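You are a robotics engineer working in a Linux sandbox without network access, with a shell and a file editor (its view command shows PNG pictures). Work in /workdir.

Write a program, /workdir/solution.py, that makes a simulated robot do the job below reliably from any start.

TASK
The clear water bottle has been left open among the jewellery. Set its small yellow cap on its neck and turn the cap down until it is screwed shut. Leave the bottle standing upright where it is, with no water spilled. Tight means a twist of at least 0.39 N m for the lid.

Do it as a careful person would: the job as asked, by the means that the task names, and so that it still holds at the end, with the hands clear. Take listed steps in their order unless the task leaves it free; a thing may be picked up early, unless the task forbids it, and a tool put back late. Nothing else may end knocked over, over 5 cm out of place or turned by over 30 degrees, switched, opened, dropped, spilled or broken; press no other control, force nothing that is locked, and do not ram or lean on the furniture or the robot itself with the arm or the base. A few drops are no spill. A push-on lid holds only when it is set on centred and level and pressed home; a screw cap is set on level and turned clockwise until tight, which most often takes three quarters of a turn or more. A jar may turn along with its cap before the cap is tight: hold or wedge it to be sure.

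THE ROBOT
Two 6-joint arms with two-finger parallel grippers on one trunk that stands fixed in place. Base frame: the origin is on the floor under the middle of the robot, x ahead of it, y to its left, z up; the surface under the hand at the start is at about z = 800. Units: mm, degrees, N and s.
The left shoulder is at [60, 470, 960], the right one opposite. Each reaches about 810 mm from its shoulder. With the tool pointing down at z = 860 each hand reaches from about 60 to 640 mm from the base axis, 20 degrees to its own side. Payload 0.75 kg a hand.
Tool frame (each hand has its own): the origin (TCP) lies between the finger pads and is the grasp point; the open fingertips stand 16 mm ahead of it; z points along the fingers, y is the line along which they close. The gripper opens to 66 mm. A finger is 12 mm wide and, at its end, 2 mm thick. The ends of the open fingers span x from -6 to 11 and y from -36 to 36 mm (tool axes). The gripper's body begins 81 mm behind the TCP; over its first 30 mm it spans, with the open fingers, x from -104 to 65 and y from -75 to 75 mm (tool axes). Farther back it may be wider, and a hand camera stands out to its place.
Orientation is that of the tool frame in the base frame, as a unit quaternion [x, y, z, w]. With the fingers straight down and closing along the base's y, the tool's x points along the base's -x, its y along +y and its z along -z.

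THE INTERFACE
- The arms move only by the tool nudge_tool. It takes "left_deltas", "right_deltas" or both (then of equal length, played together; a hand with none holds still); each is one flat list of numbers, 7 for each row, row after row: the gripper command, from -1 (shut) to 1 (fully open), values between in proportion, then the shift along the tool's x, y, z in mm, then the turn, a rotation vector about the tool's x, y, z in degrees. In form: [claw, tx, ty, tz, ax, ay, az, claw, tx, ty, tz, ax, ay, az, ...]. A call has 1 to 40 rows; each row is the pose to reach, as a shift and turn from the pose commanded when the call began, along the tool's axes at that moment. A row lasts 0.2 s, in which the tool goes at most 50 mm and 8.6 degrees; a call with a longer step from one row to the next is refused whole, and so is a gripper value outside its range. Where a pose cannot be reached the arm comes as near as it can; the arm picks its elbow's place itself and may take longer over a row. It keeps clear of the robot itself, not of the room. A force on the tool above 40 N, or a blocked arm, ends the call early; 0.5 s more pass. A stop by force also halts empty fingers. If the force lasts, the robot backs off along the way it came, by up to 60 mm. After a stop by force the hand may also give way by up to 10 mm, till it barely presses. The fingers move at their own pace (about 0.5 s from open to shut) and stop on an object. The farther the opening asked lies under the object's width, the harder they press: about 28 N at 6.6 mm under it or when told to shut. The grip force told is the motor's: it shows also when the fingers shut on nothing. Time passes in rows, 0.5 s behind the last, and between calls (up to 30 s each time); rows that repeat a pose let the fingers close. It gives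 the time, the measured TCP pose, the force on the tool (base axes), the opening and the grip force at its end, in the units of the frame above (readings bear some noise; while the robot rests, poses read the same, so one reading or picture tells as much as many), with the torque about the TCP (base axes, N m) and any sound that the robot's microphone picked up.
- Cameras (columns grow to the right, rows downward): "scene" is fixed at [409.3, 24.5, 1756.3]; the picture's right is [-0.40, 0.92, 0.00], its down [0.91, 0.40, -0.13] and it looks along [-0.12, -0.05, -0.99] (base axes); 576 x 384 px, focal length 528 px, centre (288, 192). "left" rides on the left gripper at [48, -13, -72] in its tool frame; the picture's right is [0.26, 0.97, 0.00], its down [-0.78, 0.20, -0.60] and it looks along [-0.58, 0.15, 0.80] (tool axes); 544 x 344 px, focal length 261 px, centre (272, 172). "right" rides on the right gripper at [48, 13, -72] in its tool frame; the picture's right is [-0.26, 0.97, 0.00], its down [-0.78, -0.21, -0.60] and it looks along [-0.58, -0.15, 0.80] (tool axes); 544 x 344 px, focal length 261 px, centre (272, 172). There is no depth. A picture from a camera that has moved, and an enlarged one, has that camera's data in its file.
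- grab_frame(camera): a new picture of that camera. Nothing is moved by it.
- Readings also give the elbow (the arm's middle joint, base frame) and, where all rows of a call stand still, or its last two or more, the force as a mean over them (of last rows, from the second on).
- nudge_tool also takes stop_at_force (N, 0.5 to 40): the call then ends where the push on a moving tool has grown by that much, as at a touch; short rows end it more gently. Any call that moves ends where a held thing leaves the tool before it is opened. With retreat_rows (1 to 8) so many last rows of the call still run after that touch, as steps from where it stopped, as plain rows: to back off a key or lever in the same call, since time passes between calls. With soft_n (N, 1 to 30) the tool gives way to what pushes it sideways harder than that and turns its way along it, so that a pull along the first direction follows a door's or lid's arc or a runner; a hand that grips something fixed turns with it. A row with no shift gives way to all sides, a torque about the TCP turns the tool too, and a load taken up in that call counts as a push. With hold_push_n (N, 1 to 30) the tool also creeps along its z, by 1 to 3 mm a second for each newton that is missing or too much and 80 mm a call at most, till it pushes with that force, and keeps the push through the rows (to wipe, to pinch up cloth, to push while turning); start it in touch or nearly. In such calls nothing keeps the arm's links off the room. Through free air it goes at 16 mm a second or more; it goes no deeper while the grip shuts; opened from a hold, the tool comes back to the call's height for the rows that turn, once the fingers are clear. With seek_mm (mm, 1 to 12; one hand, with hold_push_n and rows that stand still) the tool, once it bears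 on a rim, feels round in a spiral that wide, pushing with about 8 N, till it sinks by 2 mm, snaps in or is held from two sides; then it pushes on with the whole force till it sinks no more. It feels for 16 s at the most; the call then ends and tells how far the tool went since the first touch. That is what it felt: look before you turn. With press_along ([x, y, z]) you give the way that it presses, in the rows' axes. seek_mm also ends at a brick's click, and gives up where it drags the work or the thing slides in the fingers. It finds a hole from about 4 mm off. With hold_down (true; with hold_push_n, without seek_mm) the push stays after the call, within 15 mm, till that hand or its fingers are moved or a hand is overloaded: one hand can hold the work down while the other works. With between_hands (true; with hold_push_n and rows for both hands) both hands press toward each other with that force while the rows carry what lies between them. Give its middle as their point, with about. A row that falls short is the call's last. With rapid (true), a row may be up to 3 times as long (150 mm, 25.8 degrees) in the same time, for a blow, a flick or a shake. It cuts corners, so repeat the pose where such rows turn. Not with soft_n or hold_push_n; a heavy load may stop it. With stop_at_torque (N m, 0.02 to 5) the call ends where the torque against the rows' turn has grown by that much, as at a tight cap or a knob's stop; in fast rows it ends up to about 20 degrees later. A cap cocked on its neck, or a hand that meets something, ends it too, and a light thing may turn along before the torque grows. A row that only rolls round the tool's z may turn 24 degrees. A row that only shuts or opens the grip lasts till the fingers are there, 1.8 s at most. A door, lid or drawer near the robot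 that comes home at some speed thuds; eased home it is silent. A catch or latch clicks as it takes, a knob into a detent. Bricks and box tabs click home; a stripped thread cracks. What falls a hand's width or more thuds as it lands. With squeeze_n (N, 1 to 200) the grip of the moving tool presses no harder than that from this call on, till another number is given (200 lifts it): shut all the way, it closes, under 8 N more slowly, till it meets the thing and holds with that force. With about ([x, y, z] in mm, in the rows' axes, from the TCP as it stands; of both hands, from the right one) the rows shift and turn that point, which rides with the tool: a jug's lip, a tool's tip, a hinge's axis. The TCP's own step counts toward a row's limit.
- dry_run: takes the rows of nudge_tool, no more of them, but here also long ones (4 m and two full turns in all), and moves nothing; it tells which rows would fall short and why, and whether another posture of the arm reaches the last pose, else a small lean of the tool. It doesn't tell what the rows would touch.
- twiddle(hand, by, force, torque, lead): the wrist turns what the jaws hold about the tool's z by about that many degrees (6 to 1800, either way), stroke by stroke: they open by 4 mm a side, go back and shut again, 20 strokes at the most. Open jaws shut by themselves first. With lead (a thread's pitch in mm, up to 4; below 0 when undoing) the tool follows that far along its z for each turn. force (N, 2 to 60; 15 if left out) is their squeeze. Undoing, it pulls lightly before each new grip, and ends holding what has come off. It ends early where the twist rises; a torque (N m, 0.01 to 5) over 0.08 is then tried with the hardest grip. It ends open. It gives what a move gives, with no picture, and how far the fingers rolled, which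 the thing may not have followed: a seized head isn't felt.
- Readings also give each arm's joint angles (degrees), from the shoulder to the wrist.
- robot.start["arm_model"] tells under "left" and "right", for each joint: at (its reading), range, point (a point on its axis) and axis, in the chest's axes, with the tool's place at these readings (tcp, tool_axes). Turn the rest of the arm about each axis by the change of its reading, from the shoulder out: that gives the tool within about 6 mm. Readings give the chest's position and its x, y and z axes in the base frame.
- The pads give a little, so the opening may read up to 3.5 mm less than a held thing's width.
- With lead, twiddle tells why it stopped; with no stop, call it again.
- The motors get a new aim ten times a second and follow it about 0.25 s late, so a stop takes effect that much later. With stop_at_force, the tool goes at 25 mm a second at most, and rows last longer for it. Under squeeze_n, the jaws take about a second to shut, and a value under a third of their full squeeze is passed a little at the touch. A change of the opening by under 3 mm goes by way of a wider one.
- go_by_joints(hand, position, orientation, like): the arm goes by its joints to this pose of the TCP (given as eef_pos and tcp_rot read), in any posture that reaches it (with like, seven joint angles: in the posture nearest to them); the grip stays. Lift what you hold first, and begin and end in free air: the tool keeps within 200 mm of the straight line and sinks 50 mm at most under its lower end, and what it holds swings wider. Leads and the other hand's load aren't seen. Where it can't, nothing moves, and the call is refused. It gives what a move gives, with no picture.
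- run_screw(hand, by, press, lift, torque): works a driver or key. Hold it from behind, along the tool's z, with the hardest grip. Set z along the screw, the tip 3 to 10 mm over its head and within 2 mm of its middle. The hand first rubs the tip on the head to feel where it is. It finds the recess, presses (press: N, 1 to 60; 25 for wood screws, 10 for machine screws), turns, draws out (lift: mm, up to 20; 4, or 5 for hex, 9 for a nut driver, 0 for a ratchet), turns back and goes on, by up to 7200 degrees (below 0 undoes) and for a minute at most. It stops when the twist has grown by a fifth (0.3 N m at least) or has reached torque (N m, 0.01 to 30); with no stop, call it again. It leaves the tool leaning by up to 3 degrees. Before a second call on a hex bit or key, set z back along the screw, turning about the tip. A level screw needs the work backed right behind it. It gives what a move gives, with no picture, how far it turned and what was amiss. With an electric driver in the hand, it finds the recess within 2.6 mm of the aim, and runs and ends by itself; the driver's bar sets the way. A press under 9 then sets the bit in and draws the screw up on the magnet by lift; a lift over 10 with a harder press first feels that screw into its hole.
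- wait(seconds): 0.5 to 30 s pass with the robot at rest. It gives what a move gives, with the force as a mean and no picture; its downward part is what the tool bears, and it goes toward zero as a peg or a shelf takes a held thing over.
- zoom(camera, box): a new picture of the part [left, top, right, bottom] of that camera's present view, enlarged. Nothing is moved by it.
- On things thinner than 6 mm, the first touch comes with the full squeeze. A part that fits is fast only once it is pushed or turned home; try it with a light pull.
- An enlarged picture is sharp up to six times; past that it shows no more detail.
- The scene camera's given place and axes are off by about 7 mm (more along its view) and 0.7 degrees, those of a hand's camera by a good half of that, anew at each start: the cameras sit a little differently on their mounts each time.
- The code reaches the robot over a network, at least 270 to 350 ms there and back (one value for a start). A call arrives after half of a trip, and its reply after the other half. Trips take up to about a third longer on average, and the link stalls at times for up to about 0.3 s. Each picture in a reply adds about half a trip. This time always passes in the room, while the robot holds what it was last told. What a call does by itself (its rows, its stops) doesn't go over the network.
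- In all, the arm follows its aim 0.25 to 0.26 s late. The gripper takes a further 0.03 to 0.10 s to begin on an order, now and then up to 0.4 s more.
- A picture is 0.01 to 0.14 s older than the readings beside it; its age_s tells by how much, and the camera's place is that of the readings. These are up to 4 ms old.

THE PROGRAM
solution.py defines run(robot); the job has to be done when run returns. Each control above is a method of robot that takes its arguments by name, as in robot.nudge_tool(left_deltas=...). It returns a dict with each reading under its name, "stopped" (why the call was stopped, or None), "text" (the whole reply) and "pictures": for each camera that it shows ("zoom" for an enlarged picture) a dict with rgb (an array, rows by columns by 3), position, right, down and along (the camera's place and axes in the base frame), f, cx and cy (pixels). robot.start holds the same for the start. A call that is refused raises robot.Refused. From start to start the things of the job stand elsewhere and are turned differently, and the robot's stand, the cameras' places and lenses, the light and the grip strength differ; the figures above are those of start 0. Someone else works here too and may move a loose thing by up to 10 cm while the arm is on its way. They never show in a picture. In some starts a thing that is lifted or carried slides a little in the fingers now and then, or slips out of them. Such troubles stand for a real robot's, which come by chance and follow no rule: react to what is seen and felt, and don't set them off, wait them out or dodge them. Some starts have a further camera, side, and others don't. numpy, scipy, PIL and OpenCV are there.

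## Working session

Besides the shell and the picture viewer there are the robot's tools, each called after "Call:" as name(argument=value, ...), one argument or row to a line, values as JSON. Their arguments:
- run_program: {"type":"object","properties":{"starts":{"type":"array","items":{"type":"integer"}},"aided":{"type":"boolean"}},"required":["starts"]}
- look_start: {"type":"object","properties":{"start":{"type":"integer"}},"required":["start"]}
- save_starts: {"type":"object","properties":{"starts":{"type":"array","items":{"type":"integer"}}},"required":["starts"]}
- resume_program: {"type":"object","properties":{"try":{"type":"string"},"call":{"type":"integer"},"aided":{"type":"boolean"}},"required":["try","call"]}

Start 0 reads:
time: 0.0
left_eef_pos: [264.9, 119.3, 1119.2]
left_tcp_rot: [0.0, 1.0, 0.005, -0.002]
left_contact_force: [-1.0, -0.1, -0.9]
left_moment: [0.01, 0.03, -0.02]
left_grip_width: 66.1
left_grip_force: 0.1
left_joint angles: [59.7, 11.6, 0.0, 63.5, 0.0, 105.6, 59.6]
left_elbow: [119.9, 367.0, 1241.9]
right_eef_pos: [271.0, -103.9, 1118.8]
right_tcp_rot: [-0.001, 1.0, -0.006, -0.003]
right_contact_force: [-1.1, -0.1, 0.5]
right_moment: [0.05, -0.04, 0.02]
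right_grip_width: 66.1
right_grip_force: 0.1
right_joint angles: [60.1, 15.5, 0.0, 58.0, 0.0, 107.3, 59.9]
right_elbow: [128.9, -350.9, 1233.0]
chest position: [-0.0, -0.2, 960.1]
chest axes: [[1.0, -0.0002, 0.0], [0.0002, 1.0, 0.0], [0.0, 0.0, 1.0]]
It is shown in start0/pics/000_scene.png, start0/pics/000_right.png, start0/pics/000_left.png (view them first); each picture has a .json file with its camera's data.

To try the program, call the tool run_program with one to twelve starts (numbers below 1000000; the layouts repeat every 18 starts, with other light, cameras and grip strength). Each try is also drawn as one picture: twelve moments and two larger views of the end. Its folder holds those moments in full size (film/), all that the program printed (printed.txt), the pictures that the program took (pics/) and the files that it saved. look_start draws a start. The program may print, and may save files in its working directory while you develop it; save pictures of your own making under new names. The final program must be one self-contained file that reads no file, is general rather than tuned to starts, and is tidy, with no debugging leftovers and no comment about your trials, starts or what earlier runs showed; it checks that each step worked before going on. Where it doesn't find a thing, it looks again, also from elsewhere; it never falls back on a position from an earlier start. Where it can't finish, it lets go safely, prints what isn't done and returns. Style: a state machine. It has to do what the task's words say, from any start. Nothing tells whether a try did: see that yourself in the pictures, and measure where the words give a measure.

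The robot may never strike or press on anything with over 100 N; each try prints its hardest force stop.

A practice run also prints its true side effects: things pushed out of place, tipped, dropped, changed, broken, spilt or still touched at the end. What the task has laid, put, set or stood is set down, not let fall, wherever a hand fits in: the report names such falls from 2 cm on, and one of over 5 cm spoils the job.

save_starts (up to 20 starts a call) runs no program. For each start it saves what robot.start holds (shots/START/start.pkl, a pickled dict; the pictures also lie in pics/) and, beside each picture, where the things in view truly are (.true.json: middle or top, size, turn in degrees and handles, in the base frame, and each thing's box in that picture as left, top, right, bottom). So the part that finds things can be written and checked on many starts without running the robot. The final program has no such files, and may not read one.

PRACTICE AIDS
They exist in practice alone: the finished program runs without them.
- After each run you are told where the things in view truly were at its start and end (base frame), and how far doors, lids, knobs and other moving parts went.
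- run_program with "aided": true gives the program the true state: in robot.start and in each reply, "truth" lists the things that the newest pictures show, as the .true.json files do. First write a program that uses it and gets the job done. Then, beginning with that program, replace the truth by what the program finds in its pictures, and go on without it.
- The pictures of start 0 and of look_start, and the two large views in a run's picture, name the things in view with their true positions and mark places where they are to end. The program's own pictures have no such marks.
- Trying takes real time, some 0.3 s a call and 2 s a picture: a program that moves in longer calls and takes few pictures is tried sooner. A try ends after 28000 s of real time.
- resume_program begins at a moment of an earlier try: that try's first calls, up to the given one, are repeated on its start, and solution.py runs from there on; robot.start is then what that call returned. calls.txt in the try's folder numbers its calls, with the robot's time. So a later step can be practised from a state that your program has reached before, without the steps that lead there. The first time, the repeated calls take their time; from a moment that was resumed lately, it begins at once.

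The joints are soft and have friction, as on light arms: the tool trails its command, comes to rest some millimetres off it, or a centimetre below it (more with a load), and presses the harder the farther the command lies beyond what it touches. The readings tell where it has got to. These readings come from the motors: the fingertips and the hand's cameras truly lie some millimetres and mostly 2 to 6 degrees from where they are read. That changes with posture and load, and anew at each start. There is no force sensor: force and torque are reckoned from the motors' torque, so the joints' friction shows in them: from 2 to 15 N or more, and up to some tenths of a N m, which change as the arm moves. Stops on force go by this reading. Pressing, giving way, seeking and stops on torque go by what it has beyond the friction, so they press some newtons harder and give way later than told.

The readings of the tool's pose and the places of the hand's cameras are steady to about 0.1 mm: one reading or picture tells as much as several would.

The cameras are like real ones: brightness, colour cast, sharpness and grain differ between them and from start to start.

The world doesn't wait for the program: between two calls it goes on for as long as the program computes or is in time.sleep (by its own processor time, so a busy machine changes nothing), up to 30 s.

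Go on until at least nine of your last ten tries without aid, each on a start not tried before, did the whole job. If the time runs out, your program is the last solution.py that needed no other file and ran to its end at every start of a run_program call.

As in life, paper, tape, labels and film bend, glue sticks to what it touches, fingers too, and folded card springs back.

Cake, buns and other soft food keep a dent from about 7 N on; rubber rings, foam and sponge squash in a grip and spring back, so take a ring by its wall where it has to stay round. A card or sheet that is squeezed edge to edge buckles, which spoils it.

```bash
cd /workdir; ls -laR . | head -50; cat start0/pics/*.json
```

```text
.:
total 16
drwxr-xr-x  4 agent agent 4096 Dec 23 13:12 .
drwxr-xr-x 22 root  root  4096 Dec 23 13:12 ..
drwxr-xr-x  2 agent agent 4096 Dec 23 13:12 pics
drwxr-xr-x  3 agent agent 4096 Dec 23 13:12 start0

./pics:
total 8
drwxr-xr-x 2 agent agent 4096 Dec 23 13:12 .
drwxr-xr-x 4 agent agent 4096 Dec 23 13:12 ..

./start0:
total 12
drwxr-xr-x 3 agent agent 4096 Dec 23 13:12 .
drwxr-xr-x 4 agent agent 4096 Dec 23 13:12 ..
drwxr-xr-x 2 agent agent 4096 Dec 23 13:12 pics

./start0/pics:
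total 908
drwxr-xr-x 2 agent agent   4096 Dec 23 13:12 .
drwxr-xr-x 3 agent agent   4096 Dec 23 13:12 ..
-rw-r--r-- 1 agent agent    196 Jan  1  1970 000_left.json
-rw-r--r-- 1 agent agent 277908 Jan  1  1970 000_left.png
-rw-r--r-- 1 agent agent    198 Jan  1  1970 000_right.json
-rw-r--r-- 1 agent agent 247158 Jan  1  1970 000_right.png
-rw-r--r-- 1 agent agent    193 Jan  1  1970 000_scene.json
-rw-r--r-- 1 agent agent 380085 Jan  1  1970 000_scene.png
{"position": [217.4, 105.4, 1191.4], "right": [-0.2552, 0.9668, 0.0117], "down": [0.7779, 0.1981, 0.5964], "along": [0.5744, 0.1614, -0.8026], "f": 260.9, "cx": 272.0, "cy": 172.0, "age_s": 0.025}{"position": [223.2, -90.3, 1191.8], "right": [0.2548, 0.9669, -0.0117], "down": [0.7787, -0.1979, 0.5954], "along": [0.5734, -0.1608, -0.8033], "f": 260.9, "cx": 272.0, "cy": 172.0, "age_s": 0.036}{"position": [409.3, 24.5, 1756.3], "right": [-0.4013, 0.9159, 0.0], "down": [0.908, 0.3978, -0.1314], "along": [-0.1204, -0.0527, -0.9913], "f": 527.5, "cx": 288.0, "cy": 192.0, "age_s": 0.04}
```

View /workdir/start0/pics/000_scene.png

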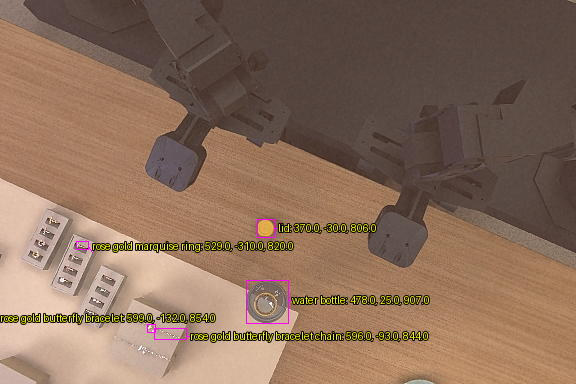

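View /workdir/start0/pics/000_right.png

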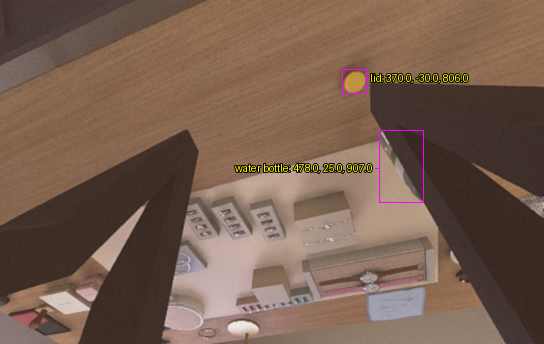

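View /workdir/start0/pics/000_left.png

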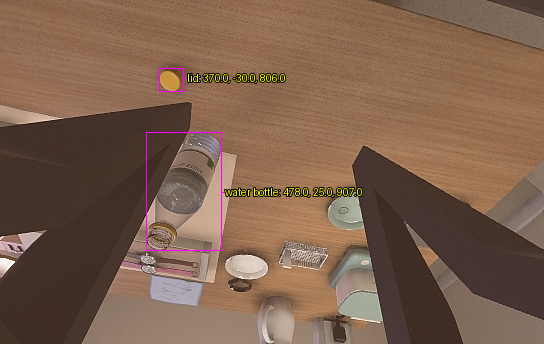

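Call:
save_starts(
  starts=[0,1,2,3,4,5,6,7,8,9,10,11,12,13,14,15,16,17],
)

```text
shots/0: start.pkl, pics/000_scene.true.json, pics/000_right.true.json, pics/000_left.true.json
shots/1: start.pkl, pics/000_scene.true.json, pics/000_right.true.json, pics/000_left.true.json, pics/000_side.true.json
shots/2: start.pkl, pics/000_scene.true.json, pics/000_right.true.json, pics/000_left.true.json
shots/3: start.pkl, pics/000_scene.true.json, pics/000_right.true.json, pics/000_left.true.json, pics/000_side.true.json
shots/4: start.pkl, pics/000_scene.true.json, pics/000_right.true.json, pics/000_left.true.json, pics/000_side.true.json
shots/5: start.pkl, pics/000_scene.true.json, pics/000_right.true.json, pics/000_left.true.json
shots/6: start.pkl, pics/000_scene.true.json, pics/000_right.true.json, pics/000_left.true.json
shots/7: start.pkl, pics/000_scene.true.json, pics/000_right.true.json, pics/000_left.true.json
shots/8: start.pkl, pics/000_scene.true.json, pics/000_right.true.json, pics/000_left.true.json, pics/000_side.true.json
shots/9: start.pkl, pics/000_scene.true.json, pics/000_right.true.json, pics/000_left.true.json, pics/000_side.true.json
shots/10: start.pkl, pics/000_scene.true.json, pics/000_right.true.json, pics/000_left.true.json
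shots/11: start.pkl, pics/000_scene.true.json, pics/000_right.true.json, pics/000_left.true.json
shots/12: start.pkl, pics/000_scene.true.json, pics/000_right.true.json, pics/000_left.true.json
shots/13: start.pkl, pics/000_scene.true.json, pics/000_right.true.json, pics/000_left.true.json
shots/14: start.pkl, pics/000_scene.true.json, pics/000_right.true.json, pics/000_left.true.json
shots/15: start.pkl, pics/000_scene.true.json, pics/000_right.true.json, pics/000_left.true.json, pics/000_side.true.json
shots/16: start.pkl, pics/000_scene.true.json, pics/000_right.true.json, pics/000_left.true.json
shots/17: start.pkl, pics/000_scene.true.json, pics/000_right.true.json, pics/000_left.true.json
```

```bash
cd /workdir; ls -R shots | head -40; cat shots/0/pics/*.true.json; nproc; python -c "import cv2,scipy,numpy;print(cv2.__version__,scipy.__version__,numpy.__version__)"; pip list 2>/dev/null
```

```text
shots:
0
1
10
11
12
13
14
15
16
17
2
3
4
5
6
7
8
9

shots/0:
pics
start.pkl

shots/0/pics:
000_left.json
000_left.png
000_left.true.json
000_right.json
000_right.png
000_right.true.json
000_scene.json
000_scene.png
000_scene.true.json

shots/1:
pics
start.pkl

shots/1/pics:
{"time_s": 0.0, "things": [{"name": "water bottle", "centre": [478.0, 25.0, 907.0], "size": [64.0, 64.0, 213.0], "yaw": 34.0, "tilt": 1, "foot_top_z": [800.0, 1014.0], "box": [146, 132, 221, 250]}, {"name": "lid", "centre": [370.0, -30.0, 806.0], "size": [32.0, 32.0, 13.0], "yaw": -90.0, "tilt": 0, "foot_top_z": [800.0, 813.0], "box": [159, 68, 183, 91]}, {"name": "rose gold butterfly bracelet", "centre": [599.0, -132.0, 854.0], "size": [12.0, 10.0, 3.0], "yaw": -88.0, "tilt": 0, "foot_top_z": [853.0, 856.0]}, {"name": "rose gold butterfly bracelet chain", "centre": [596.0, -93.0, 844.0], "corners":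 [[599.0, -126.0, 853.0], [595.0, -80.0, 837.0], [595.0, -80.0, 831.0], [599.0, -126.0, 853.0]], "top_z": 854.0}, {"name": "rose gold marquise ring", "centre": [529.0, -310.0, 820.0], "size": [21.0, 13.0, 22.0], "yaw": -88.0, "tilt": 0, "foot_top_z": [809.0, 831.0]}]}{"time_s": 0.0, "things": [{"name": "water bottle", "centre": [478.0, 25.0, 907.0], "size": [64.0, 64.0, 213.0], "yaw": 34.0, "tilt": 1, "foot_top_z": [800.0, 1014.0], "box": [379, 130, 423, 202]}, {"name": "lid", "centre": [370.0, -30.0, 806.0], "size": [32.0, 32.0, 13.0], "yaw": -90.0, "tilt": 0, "foot_top_z": [800.0, 813.0], "box": [342, 69, 366, 93]}, {"name": "rose gold butterfly bracelet", "centre": [599.0, -132.0, 854.0], "size": [12.0, 10.0, 3.0], "yaw": -88.0, "tilt": 0, "foot_top_z": [853.0, 856.0]}, {"name": "rose gold butterfly bracelet chain", "centre": [596.0, -93.0, 844.0], "corners": [[599.0, -126.0, 853.0], [595.0, -80.0, 837.0], [595.0, -80.0, 831.0], [599.0, -126.0, 853.0]], "top_z": 854.0}, {"name": "rose gold marquise ring", "centre": [529.0, -310.0, 820.0], "size": [21.0, 13.0, 22.0], "yaw": -88.0, "tilt": 0, "foot_top_z": [809.0, 831.0]}]}{"time_s": 0.0, "things": [{"name": "water bottle", "centre": [478.0, 25.0, 907.0], "size": [64.0, 64.0, 213.0], "yaw": 34.0, "tilt": 1, "foot_top_z": [800.0, 1014.0], "box": [246, 280, 288, 323]}, {"name": "lid", "centre": [370.0, -30.0, 806.0], "size": [32.0, 32.0, 13.0], "yaw": -90.0, "tilt": 0, "foot_top_z": [800.0, 813.0], "box": [257, 219, 274, 237]}, {"name": "rose gold butterfly bracelet", "centre": [599.0, -132.0, 854.0], "size": [12.0, 10.0, 3.0], "yaw": -88.0, "tilt": 0, "foot_top_z": [853.0, 856.0], "box": [147, 324, 155, 332]}, {"name": "rose gold butterfly bracelet chain", "centre": [596.0, -93.0, 844.0], "corners": [[599.0, -126.0, 853.0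], [595.0, -80.0, 837.0], [595.0, -80.0, 831.0], [599.0, -126.0, 853.0]], "top_z": 854.0, "box": [154, 328, 186, 339]}, {"name": "rose gold marquise ring", "centre": [529.0, -310.0, 820.0], "size": [21.0, 13.0, 22.0], "yaw": -88.0, "tilt": 0, "foot_top_z": [809.0, 831.0], "box": [76, 241, 88, 249]}]}2
4.12.0 1.16.1 2.3.5
```

```bash
cd /workdir; cat > ov.py <<'E'
import pickle,json,numpy as np,cv2
for s in range(18):
    d=pickle.load(open(f'shots/{s}/start.pkl','rb'))
    t=json.load(open(f'shots/{s}/pics/000_scene.true.json'))['things']
    print(s,[(x['name'][:5],x['centre'],x.get('size'),x.get('tilt'),x.get('foot_top_z')) for x in t if x['name'] in('water bottle','lid')], len(t))
    print('    ',d['left_eef_pos'],d['right_eef_pos'],d['chest position'],{k:(np.round(v['position']).tolist(),v['f'],v['rgb'].shape) for k,v in d['pictures'].items() if k in('scene','side')})
d=pickle.load(open(f'shots/1/start.pkl','rb'))
for k,v in d.items():
    if k!='pictures': print(k,v)
for cam in ['scene','left','right','side']:
    ims=[]
    for s in range(18):
        d=pickle.load(open(f'shots/{s}/start.pkl','rb'))
        if cam in d['pictures']:
            im=cv2.resize(d['pictures'][cam]['rgb'][:,:,::-1],(576,384)).copy()
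            cv2.putText(im,str(s),(5,25),0,1,(0,255,0),2)
            ims.append(im)
    while len(ims)%9: ims.append(ims[0]*0)
    for k in range(len(ims)//9):
        cv2.imwrite(f'/tmp/ov_{cam}{k}.png',np.vstack([np.hstack(ims[9*k+i*3:9*k+i*3+3]) for i in range(3)]))
E
python ov.py
```

```text
0 [('water', [478.0, 25.0, 907.0], [64.0, 64.0, 213.0], 1, [800.0, 1014.0]), ('lid', [370.0, -30.0, 806.0], [32.0, 32.0, 13.0], 0, [800.0, 813.0])] 5
     [264.9, 119.3, 1119.2] [271.0, -103.9, 1118.8] [-0.0, -0.2, 960.1] {'scene': ([409.0, 24.0, 1756.0], 527.5, (384, 576, 3))}
1 [('water', [410.0, 25.0, 906.0], [64.0, 64.0, 213.0], 0, [800.0, 1013.0]), ('lid', [370.0, -80.0, 806.0], [32.0, 32.0, 13.0], 0, [800.0, 813.0])] 3
     [269.3, 108.6, 1119.4] [273.0, -97.9, 1119.6] [-0.1, 0.2, 960.2] {'scene': ([70.0, -832.0, 1618.0], 527.5, (384, 576, 3)), 'side': ([504.0, 39.0, 1705.0], 626.4, (456, 728, 3))}
2 [('water', [528.0, 60.0, 906.0], [64.0, 64.0, 213.0], 0, [800.0, 1013.0]), ('lid', [370.0, -130.0, 806.0], [32.0, 32.0, 13.0], 0, [800.0, 813.0])] 2
     [330.1, 716.9, 1103.5] [259.8, -128.9, 1120.0] [0.2, 0.0, 960.0] {'scene': ([551.0, 54.0, 1934.0], 527.5, (384, 576, 3))}
3 [('water', [415.0, 125.0, 906.0], [64.0, 64.0, 213.0], 0, [800.0, 1013.0]), ('lid', [370.0, -80.0, 806.0], [32.0, 32.0, 13.0], 0, [800.0, 813.0])] 5
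     [298.7, 191.3, 1119.6] [275.8, -89.1, 1119.3] [0.1, 0.2, 959.9] {'scene': ([377.0, 158.0, 1743.0], 527.5, (384, 576, 3)), 'side': ([1466.0, -704.0, 1456.0], 626.4, (456, 728, 3))}
4 [('water', [449.0, -99.0, 906.0], [64.0, 64.0, 213.0], 0, [800.0, 1013.0]), ('lid', [370.0, -130.0, 806.0], [32.0, 32.0, 13.0], 0, [800.0, 813.0])] 3
     [284.1, 60.2, 1117.9] [281.9, -214.7, 1143.7] [-0.0, 0.3, 960.0] {'scene': ([-114.0, 9.0, 1516.0], 285.7, (384, 576, 3)), 'side': ([416.0, -119.0, 1741.0], 626.4, (456, 728, 3))}
5 [('water', [618.0, 89.0, 906.0], [64.0, 64.0, 213.0], 0, [800.0, 1013.0]), ('lid', [370.0, -80.0, 806.0], [32.0, 32.0, 13.0], 0, [800.0, 813.0])] 3
     [245.4, 663.9, 1112.3] [270.1, -106.2, 1118.9] [0.0, -0.2, 959.9] {'scene': ([568.0, 69.0, 1932.0], 345.4, (384, 576, 3))}
6 [('water', [474.0, 163.0, 906.0], [64.0, 64.0, 213.0], 0, [800.0, 1013.0]), ('lid', [420.0, -80.0, 806.0], [32.0, 32.0, 13.0], 0, [800.0, 813.0])] 2
     [287.4, 207.7, 1119.5] [286.3, -47.0, 1118.0] [-0.1, -0.0, 959.8] {'scene': ([440.0, 112.0, 2119.0], 527.5, (384, 576, 3))}
7 [('water', [473.0, -14.0, 907.0], [64.0, 64.0, 213.0], 1, [800.0, 1014.0]), ('lid', [370.0, -30.0, 806.0], [32.0, 32.0, 13.0], 0, [800.0, 813.0])] 4
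     [272.5, 99.5, 1118.9] [261.0, -126.1, 1119.6] [-0.1, -0.1, 960.1] {'scene': ([438.0, 25.0, 1748.0], 527.5, (384, 576, 3))}
8 [('water', [469.0, 62.0, 907.0], [64.0, 64.0, 213.0], 1, [800.0, 1014.0]), ('lid', [370.0, -30.0, 806.0], [32.0, 32.0, 13.0], 0, [800.0, 813.0])] 9
     [264.4, 119.6, 1119.4] [267.0, -112.7, 1119.5] [-0.1, 0.2, 959.9] {'scene': ([-117.0, -8.0, 1510.0], 271.2, (384, 576, 3)), 'side': ([434.0, 36.0, 1755.0], 626.4, (456, 728, 3))}
9 [('water', [478.0, -3.0, 907.0], [64.0, 64.0, 213.0], 1, [800.0, 1014.0]), ('lid', [370.0, -80.0, 806.0], [32.0, 32.0, 13.0], 0, [800.0, 813.0])] 16
     [279.0, 81.6, 1118.7] [300.7, -187.1, 1119.6] [-0.1, -0.0, 959.9] {'scene': ([-115.0, -15.0, 1515.0], 253.9, (384, 576, 3)), 'side': ([425.0, 46.0, 1752.0], 626.4, (456, 728, 3))}
10 [('water', [437.0, 47.0, 906.0], [64.0, 64.0, 213.0], 0, [800.0, 1013.0]), ('lid', [370.0, -30.0, 806.0], [32.0, 32.0, 13.0], 0, [800.0, 813.0])] 4
     [259.6, 130.0, 1119.1] [279.5, -78.4, 1118.0] [0.0, 0.0, 960.0] {'scene': ([432.0, 85.0, 1734.0], 527.5, (384, 576, 3))}
11 [('water', [495.0, 173.0, 906.0], [64.0, 64.0, 213.0], 0, [800.0, 1013.0]), ('lid', [370.0, -80.0, 806.0], [32.0, 32.0, 13.0], 0, [800.0, 813.0])] 3
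     [300.5, 188.6, 1119.6] [282.4, -68.5, 1118.9] [0.1, -0.2, 959.9] {'scene': ([433.0, 239.0, 2127.0], 527.5, (384, 576, 3))}
12 [('water', [455.0, -49.0, 906.0], [64.0, 64.0, 213.0], 0, [800.0, 1013.0]), ('lid', [370.0, -80.0, 806.0], [32.0, 32.0, 13.0], 0, [800.0, 813.0])] 3
     [278.3, 81.9, 1118.6] [284.7, -211.2, 1162.4] [0.1, -0.2, 960.1] {'scene': ([484.0, -37.0, 1732.0], 527.5, (384, 576, 3))}
13 [('water', [581.0, 111.0, 906.0], [64.0, 64.0, 213.0], 0, [800.0, 1013.0]), ('lid', [420.0, -80.0, 806.0], [32.0, 32.0, 13.0], 0, [800.0, 813.0])] 4
     [301.9, 185.7, 1119.4] [271.4, -102.9, 1119.0] [0.0, 0.0, 959.9] {'scene': ([524.0, 96.0, 1773.0], 527.5, (384, 576, 3))}
14 [('water', [513.0, 181.0, 906.0], [64.0, 64.0, 213.0], 0, [800.0, 1013.0]), ('lid', [370.0, -80.0, 806.0], [32.0, 32.0, 13.0], 0, [800.0, 813.0])] 4
     [305.6, 180.1, 1119.7] [283.1, -63.7, 1118.6] [-0.1, 0.0, 960.0] {'scene': ([526.0, 207.0, 1765.0], 490.9, (384, 576, 3))}
15 [('water', [477.0, -88.0, 907.0], [64.0, 64.0, 213.0], 1, [800.0, 1014.0]), ('lid', [370.0, -130.0, 806.0], [32.0, 32.0, 13.0], 0, [800.0, 813.0])] 6
     [284.1, 61.2, 1119.0] [277.3, -220.9, 1150.4] [0.1, -0.2, 960.1] {'scene': ([-115.0, -8.0, 1513.0], 219.5, (384, 576, 3)), 'side': ([382.0, -98.0, 1757.0], 626.4, (456, 728, 3))}
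16 [('water', [486.0, 126.0, 906.0], [64.0, 64.0, 213.0], 0, [800.0, 1013.0]), ('lid', [370.0, -80.0, 806.0], [32.0, 32.0, 13.0], 0, [800.0, 813.0])] 5
     [310.3, 171.0, 1118.9] [272.6, -99.2, 1119.4] [-0.2, -0.1, 960.0] {'scene': ([543.0, 150.0, 2103.0], 527.5, (384, 576, 3))}
17 [('water', [443.0, 82.0, 906.0], [64.0, 64.0, 213.0], 0, [800.0, 1013.0]), ('lid', [370.0, -30.0, 806.0], [32.0, 32.0, 13.0], 0, [800.0, 813.0])] 5
     [307.2, 176.5, 1119.6] [279.2, -79.1, 1118.8] [-0.1, -0.2, 960.1] {'scene': ([492.0, 122.0, 1722.0], 527.5, (384, 576, 3))}
stopped None
text time: 0.0
left_eef_pos: [269.3, 108.6, 1119.4]
left_tcp_rot: [0.0, 1.0, 0.005, -0.003]
left_contact_force: [-0.4, -0.5, 0.2]
left_moment: [-0.03, 0.01, -0.01]
left_grip_width: 66.0
left_grip_force: 0.1
left_joint angles: [59.9, 14.3, 0.0, 59.6, 0.0, 106.8, 59.9]
left_elbow: [126.0, 356.2, 1236.1]
right_eef_pos: [273.0, -97.9, 1119.6]
right_tcp_rot: [-0.001, 1.0, -0.004, -0.002]
right_contact_force: [1.2, 0.1, 0.6]
right_moment: [0.01, -0.04, -0.01]
right_grip_width: 66.0
right_grip_force: 0.0
right_joint angles: [60.2, 17.0, 0.0, 55.6, 0.1, 108.0, 60.1]
right_elbow: [132.0, -345.0, 1230.0]
chest position: [-0.1, 0.2, 960.2]
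chest axes: [[1.0, 0.0, 0.0], [0.0, 1.0, 0.0], [0.0, 0.0, 1.0]]
time 0.0
left_eef_pos [269.3, 108.6, 1119.4]
left_tcp_rot [0.0, 1.0, 0.005, -0.003]
left_contact_force [-0.4, -0.5, 0.2]
left_moment [-0.03, 0.01, -0.01]
left_grip_width 66.0
left_grip_force 0.1
left_joint angles [59.9, 14.3, 0.0, 59.6, 0.0, 106.8, 59.9]
left_elbow [126.0, 356.2, 1236.1]
right_eef_pos [273.0, -97.9, 1119.6]
right_tcp_rot [-0.001, 1.0, -0.004, -0.002]
right_contact_force [1.2, 0.1, 0.6]
right_moment [0.01, -0.04, -0.01]
right_grip_width 66.0
right_grip_force 0.0
right_joint angles [60.2, 17.0, 0.0, 55.6, 0.1, 108.0, 60.1]
right_elbow [132.0, -345.0, 1230.0]
chest position [-0.1, 0.2, 960.2]
chest axes [[1.0, 0.0, 0.0], [0.0, 1.0, 0.0], [0.0, 0.0, 1.0]]
arm_model {'left': {'at': [59.93, 14.31, 0.0, 59.62, -0.02, 106.78, 59.88], 'range': [[-175.0, 175.0], [-104.0, 70.0], [0.0, 0.0], [2.0, 178.0], [-175.0, 175.0], [-105.0, 126.0], [-175.0, 175.0]], 'point': [[60.0, 470.0, -48.0], [60.0, 470.0, 0.0], [60.0, 470.0, 0.0], [126.1, 355.9, 276.0], [222.4, 189.6, 331.3], [270.5, 106.4, 359.0], [269.9, 107.5, 254.2]], 'axis': [[0.0, 0.0, -1.0], [0.8654, 0.5011, 0.0], [0.0, 0.0, 0.0], [0.8654, 0.5011, 0.0], [-0.4815, 0.8316, -0.2767], [0.8654, 0.5012, 0.0004], [0.0059, -0.0111, 0.9999]], 'slides': [False, False, False, False, False, False, False], 'tcp': [269.4, 108.6, 159.3], 'tool_axes': [[-1.0, -0.0001, 0.0051], [0.0, 0.9999, 0.0111], [-0.0051, 0.0111, -0.9999]]}, 'right': {'at': [60.18, 16.97, 0.0, 55.6, 0.11, 108.04, 60.1], 'range': [[-175.0, 175.0], [-104.0, 70.0], [0.0, 0.0], [2.0, 178.0], [-175.0, 175.0], [-105.0, 126.0], [-175.0, 175.0]], 'point': [[60.0, -470.0, -48.1], [60.0, -470.0, 0.0], [60.0, -470.0, 0.0], [131.9, -344.6, 269.6], [226.7, -179.1, 329.5], [274.2, -96.3, 359.4], [273.5, -97.2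, 254.7]], 'axis': [[0.0, 0.0, 1.0], [-0.8676, 0.4972, 0.0], [0.0, 0.0, 0.0], [-0.8676, 0.4972, 0.0], [0.4744, 0.8278, 0.2995], [-0.8679, 0.4968, 0.0018], [-0.0068, -0.0083, -0.9999]], 'slides': [False, False, False, False, False, False, False], 'tcp': [272.9, -97.9, 159.7], 'tool_axes': [[-1.0, -0.0011, 0.006], [-0.0011, 1.0, -0.0083], [-0.006, -0.0083, -0.9999]]}}
```

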